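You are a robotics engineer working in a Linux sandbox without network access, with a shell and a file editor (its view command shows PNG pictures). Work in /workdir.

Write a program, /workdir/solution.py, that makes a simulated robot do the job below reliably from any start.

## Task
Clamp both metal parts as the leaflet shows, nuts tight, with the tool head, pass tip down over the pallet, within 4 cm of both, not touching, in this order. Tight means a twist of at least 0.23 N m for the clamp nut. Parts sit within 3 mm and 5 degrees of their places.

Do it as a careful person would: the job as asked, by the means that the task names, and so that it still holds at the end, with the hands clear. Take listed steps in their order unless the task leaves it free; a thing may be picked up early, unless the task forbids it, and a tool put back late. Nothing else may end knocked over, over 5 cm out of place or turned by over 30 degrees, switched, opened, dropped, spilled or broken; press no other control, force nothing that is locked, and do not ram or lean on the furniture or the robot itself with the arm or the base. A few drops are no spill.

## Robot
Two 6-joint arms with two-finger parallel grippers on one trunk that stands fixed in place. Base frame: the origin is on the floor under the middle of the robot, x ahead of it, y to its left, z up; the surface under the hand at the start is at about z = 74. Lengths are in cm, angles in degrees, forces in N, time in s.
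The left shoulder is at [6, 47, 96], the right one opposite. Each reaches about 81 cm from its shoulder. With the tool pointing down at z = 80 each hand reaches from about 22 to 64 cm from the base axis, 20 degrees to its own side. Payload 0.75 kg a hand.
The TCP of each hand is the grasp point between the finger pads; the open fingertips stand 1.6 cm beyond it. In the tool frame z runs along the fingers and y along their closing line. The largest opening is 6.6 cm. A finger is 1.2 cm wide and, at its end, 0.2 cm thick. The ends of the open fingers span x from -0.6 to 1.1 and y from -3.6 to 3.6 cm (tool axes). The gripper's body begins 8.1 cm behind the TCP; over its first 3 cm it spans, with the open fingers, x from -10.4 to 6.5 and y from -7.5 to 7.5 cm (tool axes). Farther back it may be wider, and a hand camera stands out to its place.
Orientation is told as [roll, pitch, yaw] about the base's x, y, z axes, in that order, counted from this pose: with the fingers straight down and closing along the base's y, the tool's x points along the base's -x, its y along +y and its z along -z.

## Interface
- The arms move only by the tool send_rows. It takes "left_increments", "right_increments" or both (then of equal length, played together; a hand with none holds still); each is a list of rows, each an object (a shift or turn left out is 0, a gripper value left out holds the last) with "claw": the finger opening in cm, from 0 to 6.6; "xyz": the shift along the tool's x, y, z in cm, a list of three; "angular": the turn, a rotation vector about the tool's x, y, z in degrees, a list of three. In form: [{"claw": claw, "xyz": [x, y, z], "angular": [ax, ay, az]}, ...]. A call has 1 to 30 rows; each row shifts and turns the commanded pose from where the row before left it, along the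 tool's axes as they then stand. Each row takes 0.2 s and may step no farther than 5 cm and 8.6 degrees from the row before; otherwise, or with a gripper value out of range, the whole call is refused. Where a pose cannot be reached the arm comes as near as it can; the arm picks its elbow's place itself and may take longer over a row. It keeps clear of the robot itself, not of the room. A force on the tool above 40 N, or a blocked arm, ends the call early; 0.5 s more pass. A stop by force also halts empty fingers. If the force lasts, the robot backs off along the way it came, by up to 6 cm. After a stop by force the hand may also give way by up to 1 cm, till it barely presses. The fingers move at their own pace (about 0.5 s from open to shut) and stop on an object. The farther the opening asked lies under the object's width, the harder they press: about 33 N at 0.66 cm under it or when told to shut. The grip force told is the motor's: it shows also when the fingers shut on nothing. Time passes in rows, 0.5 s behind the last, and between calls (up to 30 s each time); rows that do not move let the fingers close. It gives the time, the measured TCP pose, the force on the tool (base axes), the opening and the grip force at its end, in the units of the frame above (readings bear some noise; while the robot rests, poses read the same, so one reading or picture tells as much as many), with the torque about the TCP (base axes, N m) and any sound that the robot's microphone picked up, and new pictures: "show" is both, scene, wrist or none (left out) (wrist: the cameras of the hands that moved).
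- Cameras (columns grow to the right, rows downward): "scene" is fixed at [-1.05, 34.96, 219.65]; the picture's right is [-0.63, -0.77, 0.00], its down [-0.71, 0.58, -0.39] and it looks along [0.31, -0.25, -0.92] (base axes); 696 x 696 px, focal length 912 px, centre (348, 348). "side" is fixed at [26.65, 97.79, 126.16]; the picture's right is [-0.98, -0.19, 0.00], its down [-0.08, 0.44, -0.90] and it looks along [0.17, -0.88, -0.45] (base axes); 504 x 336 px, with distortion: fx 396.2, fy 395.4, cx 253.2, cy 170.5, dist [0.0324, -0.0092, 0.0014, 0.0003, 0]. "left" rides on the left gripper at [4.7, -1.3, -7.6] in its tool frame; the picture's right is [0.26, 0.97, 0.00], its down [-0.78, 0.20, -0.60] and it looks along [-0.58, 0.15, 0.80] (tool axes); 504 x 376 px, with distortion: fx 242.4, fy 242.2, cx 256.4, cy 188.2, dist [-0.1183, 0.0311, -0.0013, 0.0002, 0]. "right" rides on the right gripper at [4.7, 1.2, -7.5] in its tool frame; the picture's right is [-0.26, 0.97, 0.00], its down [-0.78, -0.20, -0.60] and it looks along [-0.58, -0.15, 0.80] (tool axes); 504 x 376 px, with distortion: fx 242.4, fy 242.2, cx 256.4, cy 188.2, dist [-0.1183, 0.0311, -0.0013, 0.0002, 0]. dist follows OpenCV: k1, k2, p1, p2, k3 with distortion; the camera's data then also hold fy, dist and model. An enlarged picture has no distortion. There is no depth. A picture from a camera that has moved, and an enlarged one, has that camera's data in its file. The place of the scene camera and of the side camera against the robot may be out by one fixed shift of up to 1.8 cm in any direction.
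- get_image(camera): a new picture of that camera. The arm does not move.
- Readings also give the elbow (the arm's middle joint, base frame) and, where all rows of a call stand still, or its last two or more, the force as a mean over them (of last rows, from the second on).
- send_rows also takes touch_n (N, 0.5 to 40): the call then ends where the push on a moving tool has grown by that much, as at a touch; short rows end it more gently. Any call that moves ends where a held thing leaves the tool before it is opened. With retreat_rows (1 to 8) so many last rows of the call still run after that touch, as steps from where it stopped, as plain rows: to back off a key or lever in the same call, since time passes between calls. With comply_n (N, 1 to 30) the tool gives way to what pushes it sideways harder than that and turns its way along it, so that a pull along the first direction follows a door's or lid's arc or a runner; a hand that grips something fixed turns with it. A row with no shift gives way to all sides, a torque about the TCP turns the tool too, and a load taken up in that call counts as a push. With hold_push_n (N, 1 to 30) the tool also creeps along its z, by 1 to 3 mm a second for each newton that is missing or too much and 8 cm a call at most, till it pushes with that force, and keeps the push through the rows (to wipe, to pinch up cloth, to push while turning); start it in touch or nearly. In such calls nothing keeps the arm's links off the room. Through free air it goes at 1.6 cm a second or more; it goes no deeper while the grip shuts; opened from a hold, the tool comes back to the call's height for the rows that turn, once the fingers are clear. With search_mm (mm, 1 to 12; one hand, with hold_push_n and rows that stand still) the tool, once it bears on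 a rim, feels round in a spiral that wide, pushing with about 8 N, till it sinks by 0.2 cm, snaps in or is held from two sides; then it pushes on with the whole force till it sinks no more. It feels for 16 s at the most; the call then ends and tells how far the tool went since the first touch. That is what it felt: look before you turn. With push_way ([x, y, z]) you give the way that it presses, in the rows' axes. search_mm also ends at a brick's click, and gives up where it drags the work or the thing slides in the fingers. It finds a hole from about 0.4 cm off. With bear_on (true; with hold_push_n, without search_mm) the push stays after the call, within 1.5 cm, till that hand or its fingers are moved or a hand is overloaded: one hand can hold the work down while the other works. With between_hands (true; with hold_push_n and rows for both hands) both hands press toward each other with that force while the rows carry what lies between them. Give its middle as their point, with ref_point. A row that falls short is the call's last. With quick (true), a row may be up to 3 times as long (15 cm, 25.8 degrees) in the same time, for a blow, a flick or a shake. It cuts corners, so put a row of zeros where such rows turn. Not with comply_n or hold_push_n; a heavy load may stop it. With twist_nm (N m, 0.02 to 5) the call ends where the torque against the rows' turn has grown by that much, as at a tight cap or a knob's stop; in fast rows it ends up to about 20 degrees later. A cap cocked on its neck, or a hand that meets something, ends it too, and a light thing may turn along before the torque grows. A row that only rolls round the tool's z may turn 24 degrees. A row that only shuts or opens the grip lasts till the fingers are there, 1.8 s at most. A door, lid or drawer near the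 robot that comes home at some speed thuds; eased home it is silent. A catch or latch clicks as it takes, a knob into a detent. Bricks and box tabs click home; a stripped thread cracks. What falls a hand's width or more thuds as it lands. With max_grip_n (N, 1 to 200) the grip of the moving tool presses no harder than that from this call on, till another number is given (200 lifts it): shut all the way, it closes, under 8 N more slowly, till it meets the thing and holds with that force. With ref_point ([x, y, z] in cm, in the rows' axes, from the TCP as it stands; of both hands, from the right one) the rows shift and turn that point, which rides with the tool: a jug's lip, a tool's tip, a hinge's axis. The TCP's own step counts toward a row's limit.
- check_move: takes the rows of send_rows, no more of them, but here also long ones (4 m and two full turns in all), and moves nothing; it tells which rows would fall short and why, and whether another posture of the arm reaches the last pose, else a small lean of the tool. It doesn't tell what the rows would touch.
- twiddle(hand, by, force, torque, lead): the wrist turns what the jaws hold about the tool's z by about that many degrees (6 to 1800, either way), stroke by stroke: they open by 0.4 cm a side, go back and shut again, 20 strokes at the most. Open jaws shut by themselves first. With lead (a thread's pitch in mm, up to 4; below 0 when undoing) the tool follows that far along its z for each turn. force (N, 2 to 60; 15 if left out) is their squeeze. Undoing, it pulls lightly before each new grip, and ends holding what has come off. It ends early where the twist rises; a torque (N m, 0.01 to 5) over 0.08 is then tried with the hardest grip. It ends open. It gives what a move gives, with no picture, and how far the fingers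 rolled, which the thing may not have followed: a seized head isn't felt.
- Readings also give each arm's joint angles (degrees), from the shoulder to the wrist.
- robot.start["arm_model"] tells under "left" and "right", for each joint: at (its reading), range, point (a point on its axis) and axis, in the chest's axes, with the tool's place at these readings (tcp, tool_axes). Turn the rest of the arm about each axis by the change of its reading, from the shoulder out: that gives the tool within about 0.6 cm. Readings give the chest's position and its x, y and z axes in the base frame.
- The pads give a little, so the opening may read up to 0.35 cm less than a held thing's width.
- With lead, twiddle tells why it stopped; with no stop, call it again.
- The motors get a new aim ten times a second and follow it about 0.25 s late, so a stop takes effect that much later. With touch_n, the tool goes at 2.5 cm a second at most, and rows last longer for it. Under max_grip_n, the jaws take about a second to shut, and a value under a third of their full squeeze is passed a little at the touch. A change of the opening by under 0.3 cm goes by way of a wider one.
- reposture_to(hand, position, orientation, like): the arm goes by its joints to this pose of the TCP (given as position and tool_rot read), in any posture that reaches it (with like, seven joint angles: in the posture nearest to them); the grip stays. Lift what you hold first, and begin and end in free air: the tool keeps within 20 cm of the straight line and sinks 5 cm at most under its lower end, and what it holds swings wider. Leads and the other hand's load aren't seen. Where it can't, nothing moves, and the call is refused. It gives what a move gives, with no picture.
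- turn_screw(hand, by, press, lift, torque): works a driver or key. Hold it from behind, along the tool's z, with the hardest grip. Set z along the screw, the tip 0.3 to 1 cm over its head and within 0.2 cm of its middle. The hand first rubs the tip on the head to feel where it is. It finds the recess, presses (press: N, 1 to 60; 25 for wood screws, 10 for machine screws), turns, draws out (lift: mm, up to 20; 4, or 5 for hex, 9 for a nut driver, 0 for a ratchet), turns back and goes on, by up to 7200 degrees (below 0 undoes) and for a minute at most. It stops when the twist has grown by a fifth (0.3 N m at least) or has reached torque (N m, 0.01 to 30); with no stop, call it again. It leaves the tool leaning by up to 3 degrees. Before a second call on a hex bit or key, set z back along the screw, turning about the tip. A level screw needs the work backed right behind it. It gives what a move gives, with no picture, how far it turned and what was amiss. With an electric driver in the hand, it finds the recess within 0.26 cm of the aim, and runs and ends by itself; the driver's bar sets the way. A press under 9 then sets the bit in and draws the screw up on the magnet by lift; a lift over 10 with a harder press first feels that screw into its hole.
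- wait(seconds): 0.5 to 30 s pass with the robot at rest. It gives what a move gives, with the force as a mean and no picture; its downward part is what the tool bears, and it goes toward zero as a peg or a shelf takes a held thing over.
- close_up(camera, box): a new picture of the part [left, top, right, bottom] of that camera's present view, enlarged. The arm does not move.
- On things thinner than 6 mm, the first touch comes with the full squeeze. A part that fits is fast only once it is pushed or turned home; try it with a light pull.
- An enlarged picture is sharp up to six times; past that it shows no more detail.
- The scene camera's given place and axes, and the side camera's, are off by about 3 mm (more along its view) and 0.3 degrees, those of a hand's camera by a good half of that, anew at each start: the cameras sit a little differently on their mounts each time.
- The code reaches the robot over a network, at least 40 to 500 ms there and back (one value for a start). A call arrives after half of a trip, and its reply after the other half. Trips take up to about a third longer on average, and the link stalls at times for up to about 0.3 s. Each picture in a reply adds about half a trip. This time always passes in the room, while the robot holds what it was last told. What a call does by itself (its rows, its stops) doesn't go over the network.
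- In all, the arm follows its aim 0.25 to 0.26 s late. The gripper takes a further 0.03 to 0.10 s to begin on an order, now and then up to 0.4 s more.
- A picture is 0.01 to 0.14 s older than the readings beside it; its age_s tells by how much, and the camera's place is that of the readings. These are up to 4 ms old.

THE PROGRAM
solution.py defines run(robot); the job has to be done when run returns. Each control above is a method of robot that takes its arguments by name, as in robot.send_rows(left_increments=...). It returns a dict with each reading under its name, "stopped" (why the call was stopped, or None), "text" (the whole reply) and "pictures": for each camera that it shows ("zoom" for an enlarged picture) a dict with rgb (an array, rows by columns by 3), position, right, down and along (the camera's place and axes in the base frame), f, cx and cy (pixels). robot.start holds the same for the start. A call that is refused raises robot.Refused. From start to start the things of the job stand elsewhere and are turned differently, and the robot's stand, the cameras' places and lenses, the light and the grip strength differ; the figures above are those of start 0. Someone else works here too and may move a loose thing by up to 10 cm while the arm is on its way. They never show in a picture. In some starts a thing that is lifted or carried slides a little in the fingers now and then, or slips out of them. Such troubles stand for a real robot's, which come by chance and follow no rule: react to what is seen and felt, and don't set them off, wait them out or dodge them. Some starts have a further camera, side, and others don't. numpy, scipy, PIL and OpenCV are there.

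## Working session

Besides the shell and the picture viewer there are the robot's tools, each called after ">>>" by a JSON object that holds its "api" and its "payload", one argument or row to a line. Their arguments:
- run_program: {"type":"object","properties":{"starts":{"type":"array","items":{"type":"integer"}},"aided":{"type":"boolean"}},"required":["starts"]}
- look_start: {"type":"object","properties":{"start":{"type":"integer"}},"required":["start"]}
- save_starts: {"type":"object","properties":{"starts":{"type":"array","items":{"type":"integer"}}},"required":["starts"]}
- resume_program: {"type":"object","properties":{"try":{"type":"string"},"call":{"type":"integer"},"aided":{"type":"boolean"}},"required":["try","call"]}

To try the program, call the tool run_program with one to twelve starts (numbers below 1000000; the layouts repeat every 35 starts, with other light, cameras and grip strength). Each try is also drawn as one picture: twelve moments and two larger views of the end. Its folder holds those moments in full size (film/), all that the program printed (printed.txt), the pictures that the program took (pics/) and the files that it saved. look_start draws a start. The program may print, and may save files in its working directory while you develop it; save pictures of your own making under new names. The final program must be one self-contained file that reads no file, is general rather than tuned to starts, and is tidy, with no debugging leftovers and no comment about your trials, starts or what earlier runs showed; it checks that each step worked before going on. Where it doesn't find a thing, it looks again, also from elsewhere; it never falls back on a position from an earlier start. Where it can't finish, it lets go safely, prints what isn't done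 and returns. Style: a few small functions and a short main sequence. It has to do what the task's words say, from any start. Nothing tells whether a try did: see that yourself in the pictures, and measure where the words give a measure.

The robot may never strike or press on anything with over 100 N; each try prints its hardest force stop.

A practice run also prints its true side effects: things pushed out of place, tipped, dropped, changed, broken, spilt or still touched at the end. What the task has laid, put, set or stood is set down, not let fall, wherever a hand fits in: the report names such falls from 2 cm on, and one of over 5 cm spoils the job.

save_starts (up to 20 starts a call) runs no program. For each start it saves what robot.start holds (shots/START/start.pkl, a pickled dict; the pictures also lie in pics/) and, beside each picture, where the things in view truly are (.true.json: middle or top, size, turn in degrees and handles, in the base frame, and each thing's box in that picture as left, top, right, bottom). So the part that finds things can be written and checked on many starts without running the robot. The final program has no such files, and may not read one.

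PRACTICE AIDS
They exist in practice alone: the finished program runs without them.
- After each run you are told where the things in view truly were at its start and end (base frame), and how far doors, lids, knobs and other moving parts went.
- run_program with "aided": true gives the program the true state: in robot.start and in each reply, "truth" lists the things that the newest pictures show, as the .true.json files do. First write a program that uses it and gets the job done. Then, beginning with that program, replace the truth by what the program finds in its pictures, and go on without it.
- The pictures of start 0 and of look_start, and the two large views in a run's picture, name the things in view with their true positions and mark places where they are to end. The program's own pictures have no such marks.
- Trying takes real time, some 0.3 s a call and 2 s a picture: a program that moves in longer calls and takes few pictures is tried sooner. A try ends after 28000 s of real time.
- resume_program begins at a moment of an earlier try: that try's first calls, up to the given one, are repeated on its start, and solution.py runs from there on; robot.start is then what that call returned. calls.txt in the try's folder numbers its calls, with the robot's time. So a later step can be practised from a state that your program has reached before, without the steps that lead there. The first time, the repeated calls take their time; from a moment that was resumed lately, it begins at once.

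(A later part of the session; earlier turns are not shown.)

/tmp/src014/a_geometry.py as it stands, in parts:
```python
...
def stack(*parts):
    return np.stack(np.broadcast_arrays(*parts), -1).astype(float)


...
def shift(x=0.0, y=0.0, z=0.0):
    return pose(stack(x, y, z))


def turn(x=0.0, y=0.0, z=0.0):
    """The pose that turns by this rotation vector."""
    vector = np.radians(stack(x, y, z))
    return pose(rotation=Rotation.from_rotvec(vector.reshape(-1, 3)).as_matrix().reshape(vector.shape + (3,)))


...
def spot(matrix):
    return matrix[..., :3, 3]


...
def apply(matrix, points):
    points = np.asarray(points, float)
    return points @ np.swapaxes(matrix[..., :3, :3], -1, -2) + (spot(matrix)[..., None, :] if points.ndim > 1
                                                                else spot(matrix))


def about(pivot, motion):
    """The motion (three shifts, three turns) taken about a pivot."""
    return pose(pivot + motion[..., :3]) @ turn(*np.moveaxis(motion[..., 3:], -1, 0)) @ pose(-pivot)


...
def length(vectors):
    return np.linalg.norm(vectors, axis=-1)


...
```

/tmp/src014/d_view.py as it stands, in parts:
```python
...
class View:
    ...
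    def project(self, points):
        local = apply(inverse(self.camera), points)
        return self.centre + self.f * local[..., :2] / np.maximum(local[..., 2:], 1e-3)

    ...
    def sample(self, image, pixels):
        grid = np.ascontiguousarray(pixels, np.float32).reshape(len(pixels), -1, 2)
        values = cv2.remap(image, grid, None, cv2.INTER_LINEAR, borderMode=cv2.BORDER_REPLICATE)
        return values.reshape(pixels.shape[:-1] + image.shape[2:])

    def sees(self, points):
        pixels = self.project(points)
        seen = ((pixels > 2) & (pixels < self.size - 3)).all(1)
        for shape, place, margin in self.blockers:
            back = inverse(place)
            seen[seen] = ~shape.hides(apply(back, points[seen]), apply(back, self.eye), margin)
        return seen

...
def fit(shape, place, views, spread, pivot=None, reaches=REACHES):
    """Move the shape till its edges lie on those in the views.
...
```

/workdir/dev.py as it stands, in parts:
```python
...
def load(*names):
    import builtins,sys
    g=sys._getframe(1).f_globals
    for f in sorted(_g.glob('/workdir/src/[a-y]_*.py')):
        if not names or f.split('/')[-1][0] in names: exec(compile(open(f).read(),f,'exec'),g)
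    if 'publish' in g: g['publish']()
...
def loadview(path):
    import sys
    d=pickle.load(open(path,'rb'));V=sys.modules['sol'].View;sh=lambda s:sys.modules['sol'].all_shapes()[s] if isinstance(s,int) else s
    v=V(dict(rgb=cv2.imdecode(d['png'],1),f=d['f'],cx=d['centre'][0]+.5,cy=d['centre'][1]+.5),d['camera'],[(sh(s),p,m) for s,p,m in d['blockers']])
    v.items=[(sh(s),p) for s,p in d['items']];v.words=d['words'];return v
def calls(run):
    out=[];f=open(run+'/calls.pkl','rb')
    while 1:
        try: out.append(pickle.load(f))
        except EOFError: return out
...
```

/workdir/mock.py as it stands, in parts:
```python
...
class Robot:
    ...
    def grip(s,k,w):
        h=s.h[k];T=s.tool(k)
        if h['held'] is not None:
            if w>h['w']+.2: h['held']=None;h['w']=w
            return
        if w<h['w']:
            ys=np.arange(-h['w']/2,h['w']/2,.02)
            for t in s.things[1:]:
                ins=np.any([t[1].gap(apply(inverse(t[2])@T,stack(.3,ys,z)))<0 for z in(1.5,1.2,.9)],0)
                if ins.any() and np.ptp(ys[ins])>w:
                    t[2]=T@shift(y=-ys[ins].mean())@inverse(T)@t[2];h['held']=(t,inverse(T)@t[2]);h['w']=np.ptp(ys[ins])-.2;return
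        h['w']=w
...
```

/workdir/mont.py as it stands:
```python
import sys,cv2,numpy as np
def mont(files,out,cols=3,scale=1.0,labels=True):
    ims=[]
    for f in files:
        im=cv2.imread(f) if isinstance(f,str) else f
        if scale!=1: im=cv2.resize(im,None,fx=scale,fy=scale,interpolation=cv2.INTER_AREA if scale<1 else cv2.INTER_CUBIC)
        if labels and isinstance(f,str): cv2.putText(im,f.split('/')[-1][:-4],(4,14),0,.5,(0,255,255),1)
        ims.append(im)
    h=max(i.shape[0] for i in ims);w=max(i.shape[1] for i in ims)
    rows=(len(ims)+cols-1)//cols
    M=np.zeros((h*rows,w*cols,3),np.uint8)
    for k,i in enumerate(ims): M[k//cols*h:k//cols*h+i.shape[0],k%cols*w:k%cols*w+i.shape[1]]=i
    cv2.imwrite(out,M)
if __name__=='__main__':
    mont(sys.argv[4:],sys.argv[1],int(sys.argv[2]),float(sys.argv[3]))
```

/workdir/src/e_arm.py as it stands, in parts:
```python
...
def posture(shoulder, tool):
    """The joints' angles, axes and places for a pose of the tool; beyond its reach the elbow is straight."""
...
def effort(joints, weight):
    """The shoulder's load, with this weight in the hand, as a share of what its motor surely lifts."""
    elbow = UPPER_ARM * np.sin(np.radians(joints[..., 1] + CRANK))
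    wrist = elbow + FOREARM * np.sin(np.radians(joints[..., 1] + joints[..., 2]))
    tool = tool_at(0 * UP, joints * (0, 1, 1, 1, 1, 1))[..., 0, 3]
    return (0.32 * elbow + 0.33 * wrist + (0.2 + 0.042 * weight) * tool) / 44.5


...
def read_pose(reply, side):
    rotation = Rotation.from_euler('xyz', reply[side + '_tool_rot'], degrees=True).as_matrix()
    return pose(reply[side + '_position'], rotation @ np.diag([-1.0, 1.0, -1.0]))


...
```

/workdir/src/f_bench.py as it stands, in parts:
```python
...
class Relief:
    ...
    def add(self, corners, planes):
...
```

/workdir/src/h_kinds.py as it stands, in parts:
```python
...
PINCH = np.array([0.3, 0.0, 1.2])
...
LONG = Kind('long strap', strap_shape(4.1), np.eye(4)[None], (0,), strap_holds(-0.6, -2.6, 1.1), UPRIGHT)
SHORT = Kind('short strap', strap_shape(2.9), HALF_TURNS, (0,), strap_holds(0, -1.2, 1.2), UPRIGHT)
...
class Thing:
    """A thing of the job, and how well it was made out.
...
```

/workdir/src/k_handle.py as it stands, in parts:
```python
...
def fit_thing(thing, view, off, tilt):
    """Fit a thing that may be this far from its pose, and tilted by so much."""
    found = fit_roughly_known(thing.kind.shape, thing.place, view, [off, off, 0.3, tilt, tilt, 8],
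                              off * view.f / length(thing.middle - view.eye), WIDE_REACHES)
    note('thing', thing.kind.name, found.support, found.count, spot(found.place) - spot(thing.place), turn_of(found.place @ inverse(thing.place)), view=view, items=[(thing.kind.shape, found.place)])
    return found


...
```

```bash
cd /workdir; sed -i 's/for z in(1.5,1.2,.9)\]/for z in(1.5,1.2,.9,.5,.2)]/' mock.py; cat dev.py; cat src/d_view.py; sed -n 1,75p src/c_models.py
```

```text
import pickle,cv2,numpy as np
from mont import mont
from scipy.spatial.transform import Rotation as Rot
def proj(p,X):
    d=np.asarray(X)-p['position'];z=d@p['along']
    return np.stack([p['cx']-.5+p['f']*(d@p['right'])/z,p['cy']-.5+p['f']*(d@p['down'])/z],-1)
def rectify(p,o,ex,ey,xr,yr,res):
    xs=np.arange(xr[0],xr[1],res);ys=np.arange(yr[1],yr[0],-res)
    X=np.asarray(o)+xs[None,:,None]*ex+ys[:,None,None]*ey
    uv=proj(p,X).astype(np.float32)
    return cv2.remap(p['rgb'][:,:,::-1],uv[...,0],uv[...,1],cv2.INTER_LINEAR)
def grid(im,xr,yr,res,step=1):
    im=im.copy()
    for x in np.arange(np.ceil(xr[0]),xr[1],step):
        u=int(round((x-xr[0])/res));cv2.line(im,(u,0),(u,10),(0,0,255),1);cv2.putText(im,f'{x:g}',(u-6,22),0,.35,(0,0,255),1)
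    for y in np.arange(np.ceil(yr[0]),yr[1],step):
        v=int(round((yr[1]-y)/res));cv2.line(im,(0,v),(10,v),(0,0,255),1);cv2.putText(im,f'{y:g}',(12,v+4),0,.35,(0,0,255),1)
    return im
import glob as _g
def load(*names):
    import builtins,sys
    g=sys._getframe(1).f_globals
    for f in sorted(_g.glob('/workdir/src/[a-y]_*.py')):
        if not names or f.split('/')[-1][0] in names: exec(compile(open(f).read(),f,'exec'),g)
    if 'publish' in g: g['publish']()
def draw(v,items,k=1,col=(0,255,0),im=None,r=8):
    if im is None: im=cv2.resize(v.rgb[:,:,::-1],None,fx=k,fy=k,interpolation=cv2.INTER_CUBIC)
    for sh,pl in items:
        for p in v.edges(sh,pl)[1]: cv2.circle(im,tuple(int(round(c)) for c in ((p+.5)*k-.5)*16),r,col,-1,cv2.LINE_AA,4)
    return im

def loadview(path):
    import sys
    d=pickle.load(open(path,'rb'));V=sys.modules['sol'].View;sh=lambda s:sys.modules['sol'].all_shapes()[s] if isinstance(s,int) else s
    v=V(dict(rgb=cv2.imdecode(d['png'],1),f=d['f'],cx=d['centre'][0]+.5,cy=d['centre'][1]+.5),d['camera'],[(sh(s),p,m) for s,p,m in d['blockers']])
    v.items=[(sh(s),p) for s,p in d['items']];v.words=d['words'];return v
def calls(run):
    out=[];f=open(run+'/calls.pkl','rb')
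    while 1:
        try: out.append(pickle.load(f))
        except EOFError: return out
def truth_of(s):
    import json
    th={}
    for cam in ('scene','side','left','right'):
        try: t=json.load(open(f'/workdir/shots/{s%35}/pics/000_{cam}.true.json'))['things']
        except Exception as e: continue
        for o in t: th[(o['name'],tuple(o['centre']))]=o
    return list(th.values())


# ---------------------------------------------------------------- pictures and fitting

class View:
    """A picture without distortion, where its camera stood, and the things that stood in the way."""

    def __init__(self, picture, camera, blockers=()):
        self.camera, self.blockers = camera, list(blockers)
        self.f, self.centre = picture['f'], np.array([picture['cx'], picture['cy']]) - 0.5
        self.rgb = picture['rgb']
        self.size = np.array(self.rgb.shape[1::-1])
        light = np.log(self.rgb.astype(np.float32) + 14)
        red, green, blue = cv2.split(light)
        self.tones = cv2.GaussianBlur(cv2.merge([(red + green + blue) / 3, red - blue, green - (red + blue) / 2]),
                                      (0, 0), 0.7)

    @property
    def eye(self):
        return self.camera[:3, 3]

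    def within(self, frame):
        """The same view, with all its poses told in this frame."""
        view, back = copy.copy(self), inverse(frame)
        view.camera = back @ self.camera
        view.blockers = [(shape, back @ place, margin) for shape, place, margin in self.blockers]
        return view

    def unblocked(self):
        view = copy.copy(self)
        view.blockers = []
        return view

    def scaled(self, factor):
        view = copy.copy(self)
        view.f, view.centre = self.f * factor, (self.centre + 0.5) * factor - 0.5
        view.size = np.ceil(self.size * factor).astype(int)
        return view

    def centred(self, point, size):
        """The same camera with a square picture of about this size round a point."""
        view = copy.copy(self)
        view.size = np.full(2, int(size) // 2 * 2 + 1)
        view.centre = self.centre - self.project(point) + view.size // 2
        return view

    def project(self, points):
        local = apply(inverse(self.camera), points)
        return self.centre + self.f * local[..., :2] / np.maximum(local[..., 2:], 1e-3)

    def on_level(self, pixels, z):
        """Where the rays through these pixels come down to the height z."""
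        flat = (np.asarray(pixels, float) - self.centre) / self.f
        rays = np.concatenate([flat, np.ones_like(flat[..., :1])], -1) @ self.camera[:3, :3].T
        return self.eye + rays * (z - self.eye[2]) / np.minimum(rays[..., 2:], -1e-3)

    def sample(self, image, pixels):
        grid = np.ascontiguousarray(pixels, np.float32).reshape(len(pixels), -1, 2)
        values = cv2.remap(image, grid, None, cv2.INTER_LINEAR, borderMode=cv2.BORDER_REPLICATE)
        return values.reshape(pixels.shape[:-1] + image.shape[2:])

    def sees(self, points):
        pixels = self.project(points)
        seen = ((pixels > 2) & (pixels < self.size - 3)).all(1)
        for shape, place, margin in self.blockers:
            back = inverse(place)
            seen[seen] = ~shape.hides(apply(back, points[seen]), apply(back, self.eye), margin)
        return seen

    def outline(self, shape, place, mask=None):
        """A mask of the pixels that the shape covers: 2 on the tops of its solids, 1 on their sides."""
        mask = np.zeros(self.size[::-1], np.uint8) if mask is None else mask
        for points in sorted((apply(place, corners) for corners in shape.corners), key=lambda solid: solid[:, 2].max()):
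            if ((points - self.eye) @ axis(self.camera, 2)).min() > 0.3:
                upper = points[points[:, 2] > points[:, 2].min() + 0.3 * np.ptp(points[:, 2])]
                for value, part in ((1, points), (2, upper)):
                    pixels = np.clip(self.project(part), -4000, 4000)
                    cv2.fillConvexPoly(mask, cv2.convexHull(np.round(pixels).astype(np.int32)), value)
        return mask

    def open_pixels(self, margin):
        """A mask of the pixels that nothing known stands before."""
        mask = np.zeros(self.size[::-1], np.uint8)
        for shape, place, _ in self.blockers:
            self.outline(shape, place, mask)
        return (cv2.dilate(mask, np.ones((2 * margin + 1,) * 2)) == 0).astype(np.uint8)

    def chart(self, image, grid):
        """The image's values at a grid of points, and which of them it shows."""
        pixels = self.project(grid)
        inside = ((pixels > 1) & (pixels < self.size - 2)).all(-1)
        return self.sample(image, pixels), inside & (self.sample(self.open_pixels(6), pixels) > 0)

    def edges(self, shape, place):
        """The shape's edge points that show here: in the shape's frame, as pixels, and their normals."""
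        points, tangents = shape.edges(apply(inverse(place), self.eye))
        seen = self.sees(apply(place, points))
        points, tangents = points[seen], tangents[seen]
        pixels = self.project(apply(place, points))
        along = unit(self.project(apply(place, points + 0.01 * tangents)) - pixels)
        return points, pixels, along[:, ::-1] * (1, -1)

    def steps(self, pixels, normals, reach):
        """How clearly an edge lies across each normal, at whole pixels from -reach to reach along it."""
        offsets = np.arange(-reach - 1, reach + 2)[None, :, None]
        line = pixels[:, None] + offsets * normals[:, None]
        side = (normals[:, ::-1] * (1.2, -1.2))[:, None]
        left, middle, right = (self.sample(self.tones, line + k * side) for k in (-1, 0, 1))
        mean = (left + middle + right) / 3
        across = np.linalg.norm(mean[:, 2:] - mean[:, :-2], axis=2) / 2
        lengthwise = np.linalg.norm((right - left)[:, 1:-1], axis=2) / 2.4
        return across * across ** 2 / (across ** 2 + 2 * lengthwise ** 2 + 1e-9)

    def nearest_edges(self, pixels, normals, reach):
        """For each normal: the offset of the likeliest edge on it, and how clear that edge is (0 to 1)."""
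        steps = self.steps(pixels, normals, int(reach) + 2)
        before, here, after = steps[:, :-2], steps[:, 1:-1], steps[:, 2:]
        offsets = np.arange(here.shape[1]) - here.shape[1] // 2
        offsets = offsets + 0.5 * (after - before) / np.maximum(2 * here - before - after, 1e-6)
        clear = np.where((here >= before) & (here > after), here ** 2 / (here ** 2 + FAINT ** 2), 0)
        best = np.argmax(clear * here ** 0.3 * np.exp(-(offsets / reach) ** 2), axis=1)
        rows = np.arange(len(best))
        return np.clip(offsets[rows, best], -reach - 2, reach + 2), clear[rows, best]


FAINT = 0.025
REACHES, WIDE_REACHES = (8, 6, 4, 3, 2, 2, 1.5, 1.5), (16, 12, 9, 7, 5, 4, 3, 2.5, 2, 2)


def camera_of(picture):
    axes = np.column_stack([picture['right'], picture['down'], picture['along']])
    return pose(picture['position'], Rotation.from_matrix(axes).as_matrix())


@dataclass
class Fit:
    """A shape's fitted pose, the share of its edge points that found an edge, and their number."""
    place: np.ndarray
    support: float
    count: int
    information: np.ndarray = None
    pivot: np.ndarray = None


def fit(shape, place, views, spread, pivot=None, reaches=REACHES):
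    """Move the shape till its edges lie on those in the views.

    spread tells how far it may be off: three shifts and three turns about the pivot, in base axes.
    """
    pivot = place[:3, 3] if pivot is None else pivot
    prior = np.diag(1 / np.asarray(spread, float) ** 2)
    motion, information = np.zeros(6), np.zeros((6, 6))
    for reach in reaches:
        moved = about(pivot, motion) @ place
        rows = [edge_rows(shape, moved, view, pivot + motion[:3], reach) for view in views]
        slopes, offsets, clear = (np.concatenate(part) for part in zip(*rows))
        if len(offsets) < 6:
            return Fit(place, 0.0, len(offsets), information)
        step = np.zeros(6)
        trust = min(1.0, 60 / len(offsets)) / (0.25 * reach) ** 2
        for _ in range(4):
            weights = trust * clear / (1 + ((offsets - slopes @ step) / (0.5 * reach)) ** 2) ** 2
            information = (slopes.T * weights) @ slopes
            step = np.linalg.solve(information + prior, slopes.T @ (weights * offsets) - prior @ motion)
        motion += step
    support = np.mean(clear * np.exp(-((offsets - slopes @ step) / 1.2) ** 2))
    return Fit(about(pivot, motion) @ place, support, len(offsets), information)


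def edge_rows(shape, place, view, pivot, reach):
    """For each edge point: how a motion shifts it along its normal, how far off its edge is, and how clear."""
    points, pixels, normals = view.edges(shape, place)
    if not len(points):
        return np.zeros((0, 6)), np.zeros(0), np.zeros(0)
    points = apply(place, points)
    depth = (points - view.eye) @ view.camera[:3, 2]
    slant = -(normals * (pixels - view.centre)).sum(1) / view.f
    pull = np.c_[normals, slant] @ view.camera[:3, :3].T * (view.f / depth)[:, None]
    return (np.c_[pull, np.radians(np.cross(points - pivot, pull))], *view.nearest_edges(pixels, normals, reach))


def edge_scores(view, spots, normals, stride):
    """How well edges with these normals lie on the picture's, for each column of spots, to within stride pixels."""
    smooth = cv2.GaussianBlur(view.tones, (0, 0), 0.7 * stride)
    gx, gy = (view.sample(cv2.Sobel(smooth, cv2.CV_32F, *order, scale=stride / 8), spots) for order in ((1, 0), (0, 1)))
    across = ((gx * normals[:, None, :1] + gy * normals[:, None, 1:]) ** 2).sum(2)
    total = (gx ** 2 + gy ** 2).sum(2)
    return ((2 * across - total) / (total + (1.5 * FAINT) ** 2)).mean(0)


def some_edges(shape, place, view):
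    edges = view.edges(shape, place)
    return [part[::max(1, len(part) // 200)] for part in edges]


def best_shifts(shape, place, view, reach, count=1):
    """The shifts in the picture, up to reach pixels, that lay the shape's edges best on the picture's."""
    _, pixels, normals = some_edges(shape, place, view)
    if len(pixels) < 6:
        return []
    stride = max(1.0, reach / 16)
    line = np.arange(-reach, reach + 0.1, stride)
    shifts = np.stack(np.meshgrid(line, line), -1).reshape(-1, 2)
    score = edge_scores(view, pixels[:, None] + shifts, normals, stride).reshape(len(line), -1).astype(np.float32)
    peaks = np.flatnonzero(score == cv2.dilate(score, np.ones((5, 5))))
    return [(score.flat[k], shifts[k]) for k in peaks[np.argsort(-score.flat[peaks])][:count]]


def best_move(shape, place, view, moves):
    """The score and the pose after that one of the moves which lays the shape's edges best on the picture's."""
    points, _, normals = some_edges(shape, place, view)
    if len(points) < 6:
        return -1, place
    scores = edge_scores(view, view.project(np.swapaxes(apply(moves @ place, points), 0, 1)), normals, 5)
    return scores.max(), moves[scores.argmax()] @ place


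def moved_in_view(view, place, pixels, level=True):
    """The pose moved so that it shows shifted by these pixels: along its level, or else across the view."""
    there = view.project(spot(place)) + pixels
    if level:
        return pose(view.on_level(there, place[2, 3]), place[:3, :3])
    depth = (spot(place) - view.eye) @ axis(view.camera, 2)
    return pose(view.camera[:3, :2] @ pixels * depth / view.f) @ place


def find_slabs(signs, grid, size, yaws):
    """Where a rectangle of this size lies best on the pluses of a chart, with minuses round it. Best first."""
    step = grid[1, 0, 0] - grid[0, 0, 0]
    line = np.arange(-24, 24.01, step)
    found = []
    for yaw in yaws:
        local = np.abs(apply(turn(z=-yaw), stack(line[:, None], line[None], 0)))[..., :2]
        outside = np.max(local - np.array(size) / 2, -1)
        kernel = np.select([outside < 0, outside < 3], [1, -1]).astype(np.float32)
        score = cv2.filter2D(signs.astype(np.float32), -1, kernel, borderType=cv2.BORDER_CONSTANT)
        best = np.unravel_index(score.argmax(), score.shape)
        found.append((score[best] / np.abs(kernel).sum(), pose(grid[best]) @ turn(z=yaw)))
    return sorted(found, key=lambda item: -item[0])


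# ---------------------------------------------------------------- the things of the job

BOARD, DECK, STUD_TOP, LEDGE, THREAD_START, THREAD_END = 0.8, 3.0, 7.6, 1.4, 6.35, 5.6
PART_HEIGHT = 3.8
STUDS, PIN_HOLES, POST_HOLES, HUB_PIN, INSERT_MIDDLE = (-13.7, 2.1, 13.7), (-8.8, -2.8), (-16.7, 16.7), 7.9, -5.8


def pallet_shape():
    shape = Shape(0.4)
    ends = [-19.2, *(x + side for x in STUDS for side in (-0.52, 0.52)), 19.2]
    for x0, x1 in zip(ends[::2], ends[1::2]):
        shape.box((x0, x1), (-6.5, 6.5), (0, DECK))
        shape.line((x0, -6.5, DECK), (x1, -6.5, DECK), (x1, 6.5, DECK), (x0, 6.5, DECK), closed=True)
    shape.spacing = 0.2
    for x in PIN_HOLES + POST_HOLES:
        shape.ring(0.65 if x in PIN_HOLES else 0.55, DECK, x)
    for x in STUDS:
        shape.cone(0.39, DECK, 0.39, STUD_TOP - 0.15, x).ring(0.3, STUD_TOP, x)
    return shape.cone(0.8, DECK, 0.8, DECK + 1.05, HUB_PIN).ring(0.65, DECK + 1.2, HUB_PIN)


def pin_shape():
    shape = Shape(0.12).cone(0.6, 0.18, 0.6, 2.42).ring(0.6, 0.18).ring(0.6, 2.42).ring(0.42, 0).ring(0.42, 2.6)
    return shape.cone(0.42, 0, 0.6, 0.18, outline=False).cone(0.6, 2.42, 0.42, 2.6, outline=False)


def post_shape():
    shape = Shape(0.15).cone(1.1, 1.2, 1.1, 2.52).ring(1.1, 1.2).ring(1.1, 2.52).ring(1.02, 2.6)
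    return shape.cone(0.5, 0.15, 0.5, 1.2).ring(0.5, 0.15).ring(0.35, 0).cone(0.35, 0, 0.5, 0.15, outline=False)


def nut_shape():
    shape = Shape(0.15).cone(1.39, 1.4, 1.39, 2.55).ring(1.37, 1.45).ring(1.37, 2.55).ring(0.43, 2.6)
    return shape.cone(0.85, 0, 0.85, 1.4).ring(0.85, 0.03).ring(0.45, 0)


def hub_shape():
    shape = Shape(0.3).cone(4.2, 0, 4.2, 1.34).ring(4.2, 0).ring(4.17, 1.37)
    return shape.cone(2.6, LEDGE, 2.6, 3.7).ring(2.6, 3.7).ring(2.5, 3.8).ring(2.1, 3.8)


def insert_shape():
    shape = Shape(0.3).box((-6.3, 6.3), (-2.7, 2.7), (0, 1.35))
    arc = [(y, 2.77 - 0.52 * (y / 2.7) ** 2) for y in np.linspace(-2.7, 2.7, 7)]
    shape.solid([(x, y, z) for x in (-4.48, 4.48) for y, z in arc + [(-2.7, 1.35), (2.7, 1.35)]])
    shape.solid([(x, y * side, z) for x in (-4.0, 4.0) for side in (-1, 1) for y, z in ((2.5, 2), (2, 3.2), (0.7, 3.7))])
    shape.line((-6.3, -2.7, 0), (6.3, -2.7, 0), (6.3, 2.7, 0), (-6.3, 2.7, 0), closed=True)
    for x, side in itertools.product((-3, -1, 1, 3), (-0.3, 0.3)):
        shape.line(*((x + side + 0.92 * np.sin(0.6 * y), y, 3.82 - 0.09 * y * y) for y in np.linspace(-2.1, 2.1, 9)))
    for s in (-1, 1):
        shape.line((4.5 * s, -2.7, 1.35), (6.3 * s, -2.7, 1.35), (6.3 * s, 2.7, 1.35), (4.5 * s, 2.7, 1.35))
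        shape.line(*((4.48 * s, y, z) for y, z in arc)).line((-4.5, 2.7 * s, 2.25), (4.5, 2.7 * s, 2.25))
        for y in (-2.7, 2.7):
            shape.line((6.3 * s, y, 0), (6.3 * s, y, 1.35))
    return shape


def strap_shape(tail):
    """A strap with its slot at the origin and its nose along x; the short one has a nose at both ends."""
    back = [(-tail, 1.2)] if tail > 3 else [(-1.6, 1.2), (-tail, 0.55)]
    side = [(-tail, 0), (2.9, 0), (2.9, 0.55), (1.6, 1.2)] + back
    shape = Shape(0.2).solid([(x, y, z) for x, z in side for y in (-1.2, 1.2)])
    for y in (-1.2, 1.2):
        shape.line(*((x, y, z) for x, z in side), closed=True)
    for x, z in side:
        shape.line((x, -1.2, z), (x, 1.2, z))
    quarter = [(0.66, 0.17), (0.57, 0.39), (0.35, 0.48)]
    half = quarter + [(-x, y) for x, y in quarter[::-1]]
    for z in (0, 1.2):
        shape.line(*((x * s, y * s, z) for s in (1, -1) for x, y in half), closed=True)
    return shape
```

```bash
cd /workdir; cat > /tmp/rev.py <<'E'
from dev import *; load()
import re,glob
REV=shift(-1.2)@turn(z=180)
for r in sorted(glob.glob('runs/014_start*')):
    out=[]
    for l in open(r+'/log.txt'):
        m=re.search(r'#(\d+)',l)
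        if m and re.search(r'(thing|held) long strap',l):
            v=loadview(f'{r}/dbg/{int(m.group(1)):03d}.pkl');sh,P=v.items[0]
            if 'held' in l:
                a,b=(fit(sh,p,[v],[0.3,0.08,0.25,1,3,1],PINCH) for p in (P,P@REV))
            else:
                a,b=(fit(sh,p,[v],[.4,.4,.3,3,3,5],apply(P,LONG.middle)) for p in (P,P@REV))
            out.append(f"{'h' if 'held' in l else 't'}{int(100*a.support)}/{int(100*b.support)}")
    print(r[-7:],' '.join(out))
E
python3 - < /tmp/rev.py; (QUICK=1 python3 mock.py 4 > /tmp/m4.txt 2>&1 &) ; QUICK=1 python3 mock.py 18 2>&1 | tail -8; sleep 20; tail -8 /tmp/m4.txt
```

```text
start10 t65/58 t64/58 h56/45 h59/48 h59/53 t81/68 t78/62 t77/65 h62/53 t69/63 t71/57 h60/50 h61/55 h59/55 t79/59 t80/67 t64/58 h67/48 h66/46 h66/54 h65/51 h63/48 t80/66 t53/50 t53/50 t80/66 t53/49 t52/50
start11 t62/47 t61/54 h58/58 h64/56 h58/52 t80/66 t83/68 t79/64 h73/56 h75/55 h74/55 h74/55 h71/54 t82/64 t82/64 t48/51 t81/64 t81/64 t48/50 t67/61 t62/55 h61/52 h67/47 h68/48 h66/49 h67/51 t76/57 t48/41 t45/45 t76/58 t48/43 t45/46
start13 t66/62 t50/47 h70/46 t75/61 t74/62 h74/59 t77/64 t73/64 h68/54 h72/60 h66/57 t79/65 t74/61 t67/63 h70/48 h68/46 h64/46 h64/46 h66/46 t72/66 t52/50 t47/48 t68/65 t51/48 t47/47 t67/61 t67/60 t66/62 t74/67 h75/57 h68/53 h70/56 h70/55 h71/55 t76/66 t59/66 t47/44 t70/61 t20/20 t18/12 t74/68 t28/25 t20/14 t75/63 t66/61 t66/57 h63/50 h71/55 h67/56 h68/55 h71/53 t72/62 t54/52 t52/51 t64/58 t55/51 t54/50 t65/58 t56/55 t54/51 t68/61 t48/53 t55/54
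start14 t77/66 t66/58 h67/56 h71/55 h69/55 h71/56 h69/50 t81/66 t81/66 t52/52 t82/65 t82/65 t53/51 t61/72 t61/70 h66/74 h67/60 h65/59 h64/57 h59/58 h67/57 h64/57 h63/59 h62/59 h62/60 h65/62 h65/60 h63/60 h65/60 h65/57 h62/58 h62/59 h68/76 h60/70 t60/69 t61/60 t74/70 t67/59 h72/55 h69/54 h73/53 h72/55 h76/52 t82/64 t82/65 t47/49 t82/65 t82/65 t46/47
start18 t74/63 t79/68 h71/63 h76/63 h76/58 t79/58 t75/58 t76/67 h72/46 h67/50 h68/53 h65/49 h65/47 t71/62 t52/50 t52/48 t77/59 t48/49 t49/48 t75/74 t84/65 h82/59 h73/58 h71/58 h69/55 h68/56 t77/74 t53/44 t47/45 t77/73 t53/45 t46/46
start19 t69/57 t75/59 h72/55 h66/45 h66/46 t73/64 t76/66 t72/61 h75/59 h76/66 h79/67 h78/66 h75/65 t82/72 t64/71 t53/53 t81/72 t64/71 t54/54 t66/55 t66/59 h63/50 h64/54 h61/51 h61/51 h65/53 t67/52 t46/50 t52/49 t67/52 t46/51 t49/47 t63/52 t46/52 t52/51
_start2 t77/69 t74/65 h74/62 h70/61 h71/63 h72/62 h70/62 t73/61 t42/46 t39/42 t72/68 t43/46 t45/46 t70/61 t76/65 h68/47 h64/59 h67/58 t68/60 t75/74 t77/63 h77/45 h80/60 h83/60 h81/59 h72/59 t82/70 t57/50 t51/49 t81/70 t61/48 t52/49
_start4 t69/59 t64/52 h57/43 h65/48 h65/47 h65/48 h60/48 t79/67 t63/60 t51/57 t81/66 t63/62 t51/57 t68/59 t68/52 h72/47 h70/53 h69/52 h65/45 h57/42 t74/63 t78/61 t47/49 t75/63 t79/61 t48/49
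_start6 t68/58 t74/62 h76/60 h74/66 h73/66 h73/65 h70/51 t81/73 t60/47 t47/43 t82/74 t60/47 t48/49 t71/60 t68/58 h72/52 h71/57 h71/52 h69/59 h65/54 t72/54 t48/53 t54/51 t73/63 t46/51 t48/48
_start8 t60/52 t67/53 h69/49 h70/53 h66/48 t70/60 t83/66 t71/58 h69/60 h71/61 h66/61 h63/59 h69/58 t82/72 t53/50 t52/49 t82/72 t54/50 t51/50 t75/61 t72/61 h70/53 h68/55 h67/58 h69/59 h65/54 t70/54 t55/54 t48/51 t69/57 t56/52 t45/51
FAILED no tool head is to be found
time 1407 [('dowel p', -8.8, -0.0, 1.6), ('dowel p', -2.8, -0.0, 1.6), ('tread i', -5.8, -0.0, 3.0), ('hub bla', 7.9, -0.1, 3.0), ('heel po', 16.7, -0.0, 1.8), ('heel po', -16.7, -0.0, 1.8), ('long st', -13.7, -0.0, 4.5), ('long st', 13.7, 0.0, 4.7), ('short s', 2.1, 0.0, 4.5), ('clamp n', -13.6, 0.1, 5.6), ('clamp n', 2.0, 0.0, 5.6), ('clamp n', 13.6, 0.1, 5.6), ('tool he', 21.0, 8.4, 3.1)]
time 1300 [('dowel p', -2.8, -0.0, 1.6), ('dowel p', -8.8, -0.0, 1.6), ('tread i', -6.0, 0.0, 3.0), ('hub bla', 7.8, -0.1, 3.0), ('heel po', 16.7, -0.1, 1.8), ('heel po', -16.7, 0.0, 1.8), ('long st', 13.7, 0.0, 4.6), ('long st', -13.7, 0.0, 4.5), ('short s', 2.1, 0.0, 4.7), ('clamp n', 13.6, 0.1, 5.6), ('clamp n', -13.6, 0.0, 5.6), ('clamp n', 2.3, 0.1, 5.6), ('tool he', -6.8, 12.8, 0.6)]
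```

```bash
cd /workdir; for s in 4 18; do echo == $s; grep -n "PLAN tool" /tmp/mock$s/log.txt | head -1; awk '/PLAN tool/{f=1} f' /tmp/mock$s/log.txt | grep -v "low \|pallet \|held \|survey\|blob" | cut -c1-190 | head -24; done; grep -c . /tmp/m4.txt; grep "SATUR\|HIT" /tmp/m4.txt | head
```

```text
== 4
554:[746 1100s] PLAN tool head [55.60  4.04 76.04] 1.00 24.84 left 29.95 [30.50 14.20 76.30]
[746 1100s] PLAN tool head [55.60  4.04 76.04] 1.00 24.84 left 29.95 [30.50 14.20 76.30]
[749 1110s] thing tool head 0.79 218 [ 0.02 -0.02  0.02] [ 0.28 -0.04 -0.04] #219
[751 1115s] thing tool head 0.79 216 [0.01 0.02 0.02] [ 0.15 -0.02  0.07] #220
[754 1123s] settled [-0.00 -0.00 -0.01] [-0.19 -0.57  0.28] 
[755 1125s] gripped 4.30 4.60 33.00
[757 1127s] DRAW IN [ -36.68   61.23   42.49  -20.68   55.07 -109.50] [  0   0  -5  60  60 -40] 1.16 1.02
[771 1170s] down [0.00 0.00 0.02] [ 0.06 -0.00  0.07]
[775 1174s] thing tool head 0.79 219 [-0.00 -0.02  0.03] [-0.27  0.00 -0.08] #224
[775 1174s] PLAN tool head [30.50 21.49 76.30] 1.00 5.82 left 30.21 None
[778 1178s] thing tool head 0.72 181 [-0.08 -0.06  0.06] [-0.47  0.00 -0.35] #225
[780 1180s] thing tool head 0.76 167 [0.01 0.04 0.01] [0.03 0.00 0.01] #226
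[783 1184s] settled [-0.02  0.02  0.09] [ 2.31 -1.04  0.66] 
[784 1185s] gripped 4.30 4.60 33.00
[793 1197s] lined [ 0.01 -0.01  2.61] [-0.09  0.08 -0.06]
[796 1199s] lined [-0.00  0.00  1.03] [-0.03 -0.04 -0.03]
[800 1203s] TIP [-0.01  0.00  0.17] 0.25
[805 1210s] lined [0.10 0.02 2.64] [ 0.19  0.05 -0.04]
[808 1212s] lined [-0.05 -0.01  0.89] [ 0.18  0.02 -0.03]
[812 1216s] TIP [-0.04 -0.03  0.19] 2.22
[835 1244s] down [-0.04  0.06 -0.79] [5.44 0.38 5.98]
[839 1247s] thing tool head 0.75 181 [-0.03  0.02 -0.71] [-0.48 -0.22 -0.13] #244
[839 1247s] HOME [-26.33   3.13   0.97] 159.16
[839 1247s] PLAN tool head [29.65 21.49 76.17] 1.00 15.80 left 19.30 None
[842 1252s] thing tool head 0.79 220 [0.00 0.05 0.10] [-0.16 -0.03  0.03] #245
== 18
592:[796 1168s] PLAN tool head [ 53.56 -27.41  77.10] 1.00 14.14 right 39.98 None
[796 1168s] PLAN tool head [ 53.56 -27.41  77.10] 1.00 14.14 right 39.98 None
[798 1172s] thing tool head 0.73 169 [ 0.01  0.02 -0.02] [ 0.50 -0.19  0.28] #233
[800 1175s] thing tool head 0.71 147 [ 0.01  0.01 -0.04] [-0.10  0.05 -0.08] #234
[804 1180s] settled [-0.19 -0.07  0.43] [-0.88 -0.08  0.21] 
[804 1180s] TROUBLE the hand does not get at the tool head
[825 1201s] deck tool head 0.12 [ 49.63 -15.51  79.21] #248
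[828 1203s] deck tool head 0.20 [42.99 -4.99 79.15] #250
[1036 1406s] FAILED no tool head is to be found
[1036 1406s] cpu 120.98
1
```

```bash
cd /workdir; awk '/PLAN tool/{f=1} f' /tmp/mock4/log.txt | grep -v "low \|pallet \|survey\|blob" | cut -c1-190 | tail -32
```

```text
[786 1187s] held tool head 0.66 0.66 145 [ 0.00 -0.00 -0.00] [0.20 0.36 0.38]  #227
[789 1195s] held tool head 0.79 0.79 141 [ 0.00 -0.00  0.01] [0.03 0.04 0.06]  #228
[792 1197s] held tool head 0.75 0.75 141 [ 0.00 -0.00 -0.00] [-0.02  0.07 -0.03]  #230
[793 1197s] lined [ 0.01 -0.01  2.61] [-0.09  0.08 -0.06]
[795 1199s] held tool head 0.74 0.74 141 [-0.00  0.00 -0.00] [-0.00  0.01 -0.00]  #232
[796 1199s] lined [-0.00  0.00  1.03] [-0.03 -0.04 -0.03]
[800 1203s] held tool head 0.79 0.79 141 [-0.00  0.00  0.00] [ 0.01 -0.09  0.02]  #234
[800 1203s] TIP [-0.01  0.00  0.17] 0.25
[802 1205s] held tool head 0.76 0.76 141 [ 0.00 -0.00  0.00] [0.01 0.00 0.01]  #235
[804 1210s] held tool head 0.76 0.76 141 [ 0.00 -0.00 -0.01] [-0.00  0.10 -0.01]  #236
[805 1210s] lined [0.10 0.02 2.64] [ 0.19  0.05 -0.04]
[807 1212s] held tool head 0.77 0.77 141 [-0.00  0.00  0.00] [-0.02 -0.06 -0.03]  #238
[808 1212s] lined [-0.05 -0.01  0.89] [ 0.18  0.02 -0.03]
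[812 1216s] held tool head 0.77 0.77 141 [-0.00 -0.00 -0.00] [ 0.01 -0.00  0.01]  #240
[812 1216s] TIP [-0.04 -0.03  0.19] 2.22
[814 1218s] held tool head 0.77 0.77 141 [ 0.00 -0.00  0.00] [0.01 0.06 0.02]  #241
[817 1225s] held tool head 0.66 0.66 145 [-0.01  0.01 -0.00] [-0.02 -0.16 -0.04]  #242
[819 1227s] held tool head 0.69 0.69 145 [ 0.00 -0.00 -0.00] [0.01 0.04 0.02]  #243
[835 1244s] down [-0.04  0.06 -0.79] [5.44 0.38 5.98]
[839 1247s] thing tool head 0.75 181 [-0.03  0.02 -0.71] [-0.48 -0.22 -0.13] #244
[839 1247s] HOME [-26.33   3.13   0.97] 159.16
[839 1247s] PLAN tool head [29.65 21.49 76.17] 1.00 15.80 left 19.30 None
[842 1252s] thing tool head 0.79 220 [0.00 0.05 0.10] [-0.16 -0.03  0.03] #245
[844 1254s] thing tool head 0.80 218 [0.00 0.00 0.01] [-0.11 -0.01 -0.01] #246
[847 1258s] settled [ 0.00 -0.00  0.00] [ 0.04  0.03 -0.01] 
[848 1259s] gripped 4.32 4.60 33.00
[850 1261s] held tool head 0.71 0.71 185 [ 0.02  0.00 -0.03] [ 0.00  0.19 -0.01]  #247
[854 1280s] held tool head 0.72 0.72 185 [-0.00 -0.00  0.01] [-0.00 -0.00  0.00]  #248
[856 1283s] held tool head 0.72 0.72 185 [-0.00  0.00  0.00] [ 0.00  0.03 -0.01]  #249
[861 1288s] down [-0.10  0.09 -0.03] [-0.14 -0.22 -0.10]
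[865 1294s] thing tool head 0.80 218 [-0.02  0.03  0.04] [ 0.37 -0.05  0.07] #250
[866 1300s] cpu 74.88
```

```bash
cd /workdir; cat > /tmp/x.py <<'E'
from dev import *; load()
C=calls('/tmp/mock18')
print(len(C), type(C[0]), len(C[0]))
S=np.array([6,-47,96.])
for i in range(795,806):
    c=C[i]
    r=c[-1] if isinstance(c,(tuple,list)) else c
    if 'right_position' in r:
        P=read_pose(r,'right');q=posture(S,P)[0];print(i,c[0],spot(P),q.round(1),effort(q,0).round(3))
E
python3 - < /tmp/x.py
```

```text
1037 <class 'tuple'> 3
797 send_rows [ 50.93 -28.23  83.18] [  16.3   23.   116.8   81.3   15.9 -125.1] 0.613
799 send_rows [ 51.64 -28.64  80.18] [  15.3   28.3  115.4   93.3   16.4 -138.6] 0.636
801 send_rows [ 52.06 -28.86  78.43] [  14.9   31.4  114.4  100.2   16.8 -146.1] 0.649
802 send_rows [ 52.05 -28.93  78.28] [  15.3   31.4  114.5  100.7   15.5 -146.6] 0.649
803 send_rows [ 52.04 -29.    78.2 ] [  14.9   31.6  114.5  100.5   16.4 -147. ] 0.649
804 send_rows [ 52.03 -29.    78.18] [  15.    31.6  114.4  100.1   16.2 -146.6] 0.649
805 send_rows [ 52.01 -28.98  83.16] [  15.    24.   114.4   74.1   16.7 -119.6] 0.627
```

```bash
cd /workdir; grep -h -B1 "PALLET MOVED" runs/01[234]_*/log.txt | grep -v "^--" | cut -c1-150 | head -50; echo; for r in runs/014_*; do echo $r $(grep -c " pallet " $r/log.txt) $(grep -c UNSEEN $r/log.txt) $(grep " pallet [lr]" $r/log.txt | awk '{if($5<0.55||$6<60)n++} END{print n}'); done; grep -h " pallet [lr]" runs/014_*/log.txt | awk '{c=($6<60)?0:($6<100)?1:($6<150)?2:($6<250)?3:4; s=int($5*10); h[c,s]++} END{for(c=0;c<5;c++){l=c":";for(s=2;s<10;s++) l=l" "s":"h[c,s]+0; print l}}'
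```

```text
[198 268s] pallet left 0.57 385 [ 0.48  1.53 -0.24] [ 1.01 -0.11  2.43] #109
[198 268s] PALLET MOVED 0.32 0.81
[236 322s] pallet left 0.82 71 [-0.58 -0.43  0.57] [-1.14  0.08 -2.25] #123
[236 322s] PALLET MOVED 0.34 0.51
[239 329s] pallet left 0.88 114 [ 0.08 -1.12  0.14] [ 0.52 -0.09 -0.54] #125
[239 329s] PALLET MOVED 0.14 0.26
[847 1351s] pallet right 0.77 66 [ 0.06 -1.06  0.04] [-0.09  0.02  0.02] #305
[847 1351s] PALLET MOVED 0.30 0.35
[893 1446s] pallet right 0.80 177 [-0.07  1.36  0.31] [ 0.45  1.13 -0.13] #315
[893 1446s] PALLET MOVED 0.40 0.49

runs/014_start10 49 0 2
runs/014_start11 94 0 3
runs/014_start13 104 0 3
runs/014_start14 94 0 5
runs/014_start18 77 0 4
runs/014_start19 66 0
runs/014_start2 84 0 5
runs/014_start4 80 0 3
runs/014_start6 83 0 7
runs/014_start8 78 0 3
0: 2:0 3:0 4:0 5:0 6:0 7:0 8:1 9:33
1: 2:0 3:0 4:0 5:0 6:0 7:12 8:104 9:86
2: 2:0 3:0 4:0 5:0 6:0 7:35 8:122 9:90
3: 2:0 3:0 4:0 5:0 6:0 7:10 8:129 9:55
4: 2:0 3:0 4:0 5:1 6:1 7:10 8:105 9:14
```

```bash
cd /workdir; cat > /tmp/rev.py <<'E'
from dev import *; load()
import re,glob
for r in sorted(glob.glob('runs/014_start*')):
    out=[];L=open(r+'/log.txt').read().split('\n')
    for a,l in zip(L,L[1:]):
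        m=re.search(r'#(\d+)',l)
        if m and re.search(r'thing (long|short) strap',l) and 'PLAN' in a:
            K=LONG if 'long' in l else SHORT
            v=loadview(f'{r}/dbg/{int(m.group(1)):03d}.pkl');sh,P=v.items[0]
            s=[fit_thing(Thing(K,P@about(K.middle,np.r_[0,0,0,t])),v,1.6,4).support for t in ((0,0,0),(0,0,180),(180,0,0),(0,180,0))]
            out.append(K.name[0]+'/'.join(str(int(100*x)) for x in s))
    print(r[-7:],' '.join(out))
E
cat > /tmp/pre.py <<'E'
def note(*a,**k): pass
E
sed -i 's/^import re,glob/import re,glob\nnote=lambda *a,**k:None/' /tmp/rev.py; python3 - < /tmp/rev.py; sed -n 1,200p src/a_geometry.py | grep -n "^def \|^class \|^import\|^from"
```

```text
start10 l66/57/69/68 l78/70/78/75 l70/68/72/69 l80/69/75/77 s55/55/62/62
start11 l62/55/54/58 l83/68/82/77 s60/60/70/70 l68/55/69/66
start13 l68/64/70/68 l75/61/79/69 l77/66/80/73 l75/74/77/70 s58/58/44/44 l71/61/73/70 l69/72/77/76 l66/65/77/74 l76/62/72/69 l67/61/69/64
start14 l77/65/81/77 s57/57/60/61 s72/72/61/61 l61/72/67/73 l60/74/66/73 l73/70/75/73
start18 l73/67/75/72 l75/67/74/73 s70/70/75/75 l76/74/81/77
start19 l66/60/69/69 l76/67/84/76 s50/50/63/63 s57/57/63/63 l66/61/64/69
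_start2 l77/70/80/76 s63/63/64/64 l72/61/79/73 l80/74/86/77
_start4 l67/61/70/69 s65/68/71/71 l72/57/70/67
_start6 l68/58/68/64 s71/71/77/77 l72/65/71/67
_start8 l58/55/60/63 l83/73/75/73 s56/56/59/59 l73/70/74/71
6:import copy
7:import functools
8:import itertools
9:from dataclasses import dataclass
11:import cv2
12:import numpy as np
13:from scipy.optimize import lsq_linear
14:from scipy.spatial import ConvexHull
15:from scipy.spatial.transform import Rotation
22:class Failed(Exception):
28:def stack(*parts):
32:def pose(position=(0, 0, 0), rotation=np.eye(3)):
38:def shift(x=0.0, y=0.0, z=0.0):
42:def turn(x=0.0, y=0.0, z=0.0):
48:def turn_of(matrix):
53:def spot(matrix):
57:def axis(matrix, index):
61:def inverse(matrix):
65:def apply(matrix, points):
71:def about(pivot, motion):
76:def blend(start, end, shares):
82:def length(vectors):
86:def unit(vectors):
90:def dot(a, b):
94:def angle(a, b):
98:def heading(vector):
102:def wrap(degrees):
106:def distance(a, b):
110:def turn_between(a, b):
```

```bash
cd /workdir; cat > /tmp/x.py <<'E'
from dev import *; load()
import re,glob
ims=[]
for r in sorted(glob.glob('runs/014_start*')):
    L=open(r+'/log.txt').read().split('\n');seen=set()
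    for a,l in zip(L,L[1:]):
        m=re.search(r'#(\d+)',l)
        k=re.search(r'thing (long|short) strap',l)
        if m and k and 'PLAN' in a and k.group(1) not in seen:
            seen.add(k.group(1))
            v=loadview(f'{r}/dbg/{int(m.group(1)):03d}.pkl');sh,P=v.items[0]
            g=stack(np.arange(-5,4,.04)[None],np.arange(-2,2,.04)[:,None],1.2)
            im=v.sample(v.rgb,v.project(apply(P,g)))[:,:,::-1]
            ims.append(np.clip(im*1.5,0,255).astype(np.uint8))
while len(ims)%5: ims.append(ims[0]*0)
cv2.imwrite('view/a.png',np.vstack([np.hstack(ims[i:i+5]) for i in range(0,len(ims),5)]))
E
python3 - < /tmp/x.py
```

```text
(no output)
```

View /workdir/view/a.png

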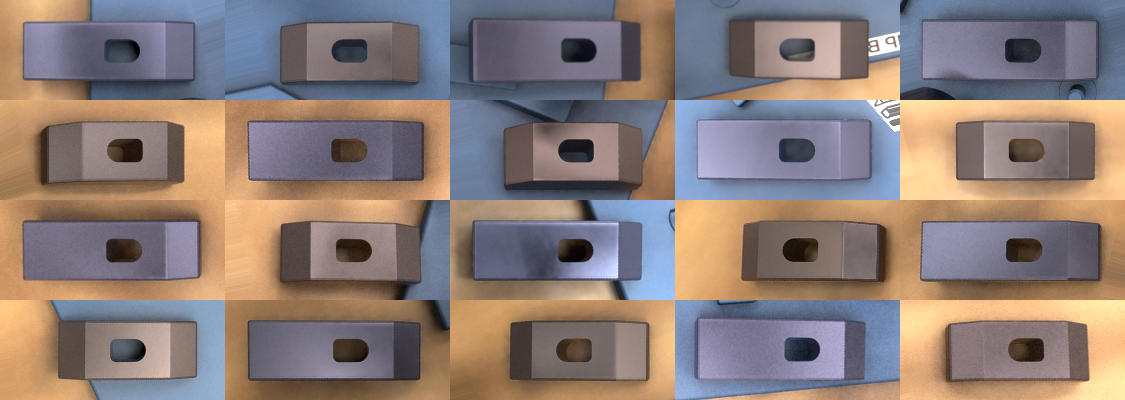

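```bash
cd /workdir; for r in runs/01[234]_*; do awk -v r=$r '/PLAN/{p=$4" "$5} /slipped/{print r, p, "|", $0}' $r/log.txt | cut -c1-140; done; grep -h -i "slip\|slid\|fell\|drop" runs/014_start{10,13}/*.txt | grep -v "^\[" | cut -c1-220 | head
```

```text
runs/012_start15 heel post | [476 603s] TROUBLE the heel post slipped out
runs/013_start15 tread insert | [217 263s] TROUBLE the tread insert slipped out
runs/013_start9 long strap | [594 730s] TROUBLE the load slipped out
runs/014_start10 heel post | [319 403s] TROUBLE the heel post slipped out
runs/014_start10 long strap | [476 612s] TROUBLE the load slipped out
runs/014_start13 long strap | [450 650s] TROUBLE the load slipped out
runs/014_start13 long strap | [475 684s] TROUBLE the load slipped out
runs/014_start6 clamp nut | [591 770s] TROUBLE the load slipped out
```

```bash
cd /workdir; cat > /tmp/x.py <<'E'
from dev import *; load()
import re,glob
def crease(v,P,x0):
    g=stack(x0+np.arange(-.6,.61,.05)[:,None],np.linspace(-.9,.9,13)[None],1.2)
    pts=apply(P,g);seen=v.sees(pts.reshape(-1,3)).reshape(pts.shape[:2]).all(0)
    if seen.sum()<5: return np.nan
    t=v.sample(v.tones,v.project(pts))[:,seen]
    d=t[4:]-t[:-4]
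    s=d[4:-4]-(d[:-8]+d[8:])/2
    return length(np.median(s,1)).max()
A=[];B=[]
for r in sorted(glob.glob('runs/01[34]_start*')):
    L=open(r+'/log.txt').read().split('\n')
    for a,l in zip(L,L[1:]):
        m=re.search(r'#(\d+)',l)
        k=re.search(r'thing (long|short) strap',l)
        if m and k and 'PLAN' in a:
            try: v=loadview(f'{r}/dbg/{int(m.group(1)):03d}.pkl');sh,P=v.items[0]
            except Exception as e: continue
            if k.group(1)=='long':
                c=[crease(v,P,1.6),crease(v,P,-2.8)];A.append(np.nanmax(c));B.append(np.nanmin(c))
            else: A.append(np.nanmax([crease(v,P,1.6),crease(v,P,-1.6)]))
print(np.sort(A).round(3));print(np.sort(B).round(3))
E
python3 - < /tmp/x.py
```

```text
[0.027 0.035 0.082 0.099 0.12  0.126 0.128 0.159 0.167 0.185 0.204 0.207
 0.227 0.229 0.232 0.236 0.239 0.24  0.24  0.241 0.242 0.267 0.271 0.273
 0.275 0.276 0.279 0.285 0.298 0.298 0.315 0.32  0.324 0.325 0.336 0.341
 0.344 0.345 0.351 0.353 0.356 0.357 0.358 0.364 0.365 0.367 0.372 0.374
 0.378 0.381 0.384 0.392 0.393 0.394 0.4   0.401 0.407 0.407 0.41  0.421
 0.421 0.43  0.433 0.455 0.493 0.502 0.525 0.534 0.551 0.551 0.552 0.554
 0.57  0.579 0.593 0.614 0.616 0.64  0.668 0.705 0.726 0.752 0.755 0.763
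 0.788 0.819]
[0.006 0.006 0.008 0.008 0.008 0.008 0.009 0.009 0.009 0.009 0.009 0.009
 0.01  0.01  0.01  0.011 0.012 0.012 0.012 0.012 0.013 0.013 0.014 0.014
 0.014 0.015 0.015 0.016 0.016 0.016 0.016 0.016 0.016 0.016 0.017 0.017
 0.017 0.018 0.019 0.019 0.02  0.021 0.021 0.023 0.023 0.023 0.023 0.023
 0.026 0.026 0.026 0.027 0.027 0.027 0.028 0.029 0.029 0.031 0.031 0.033
 0.034 0.035 0.039 0.039 0.041 0.044 0.12 ]
```

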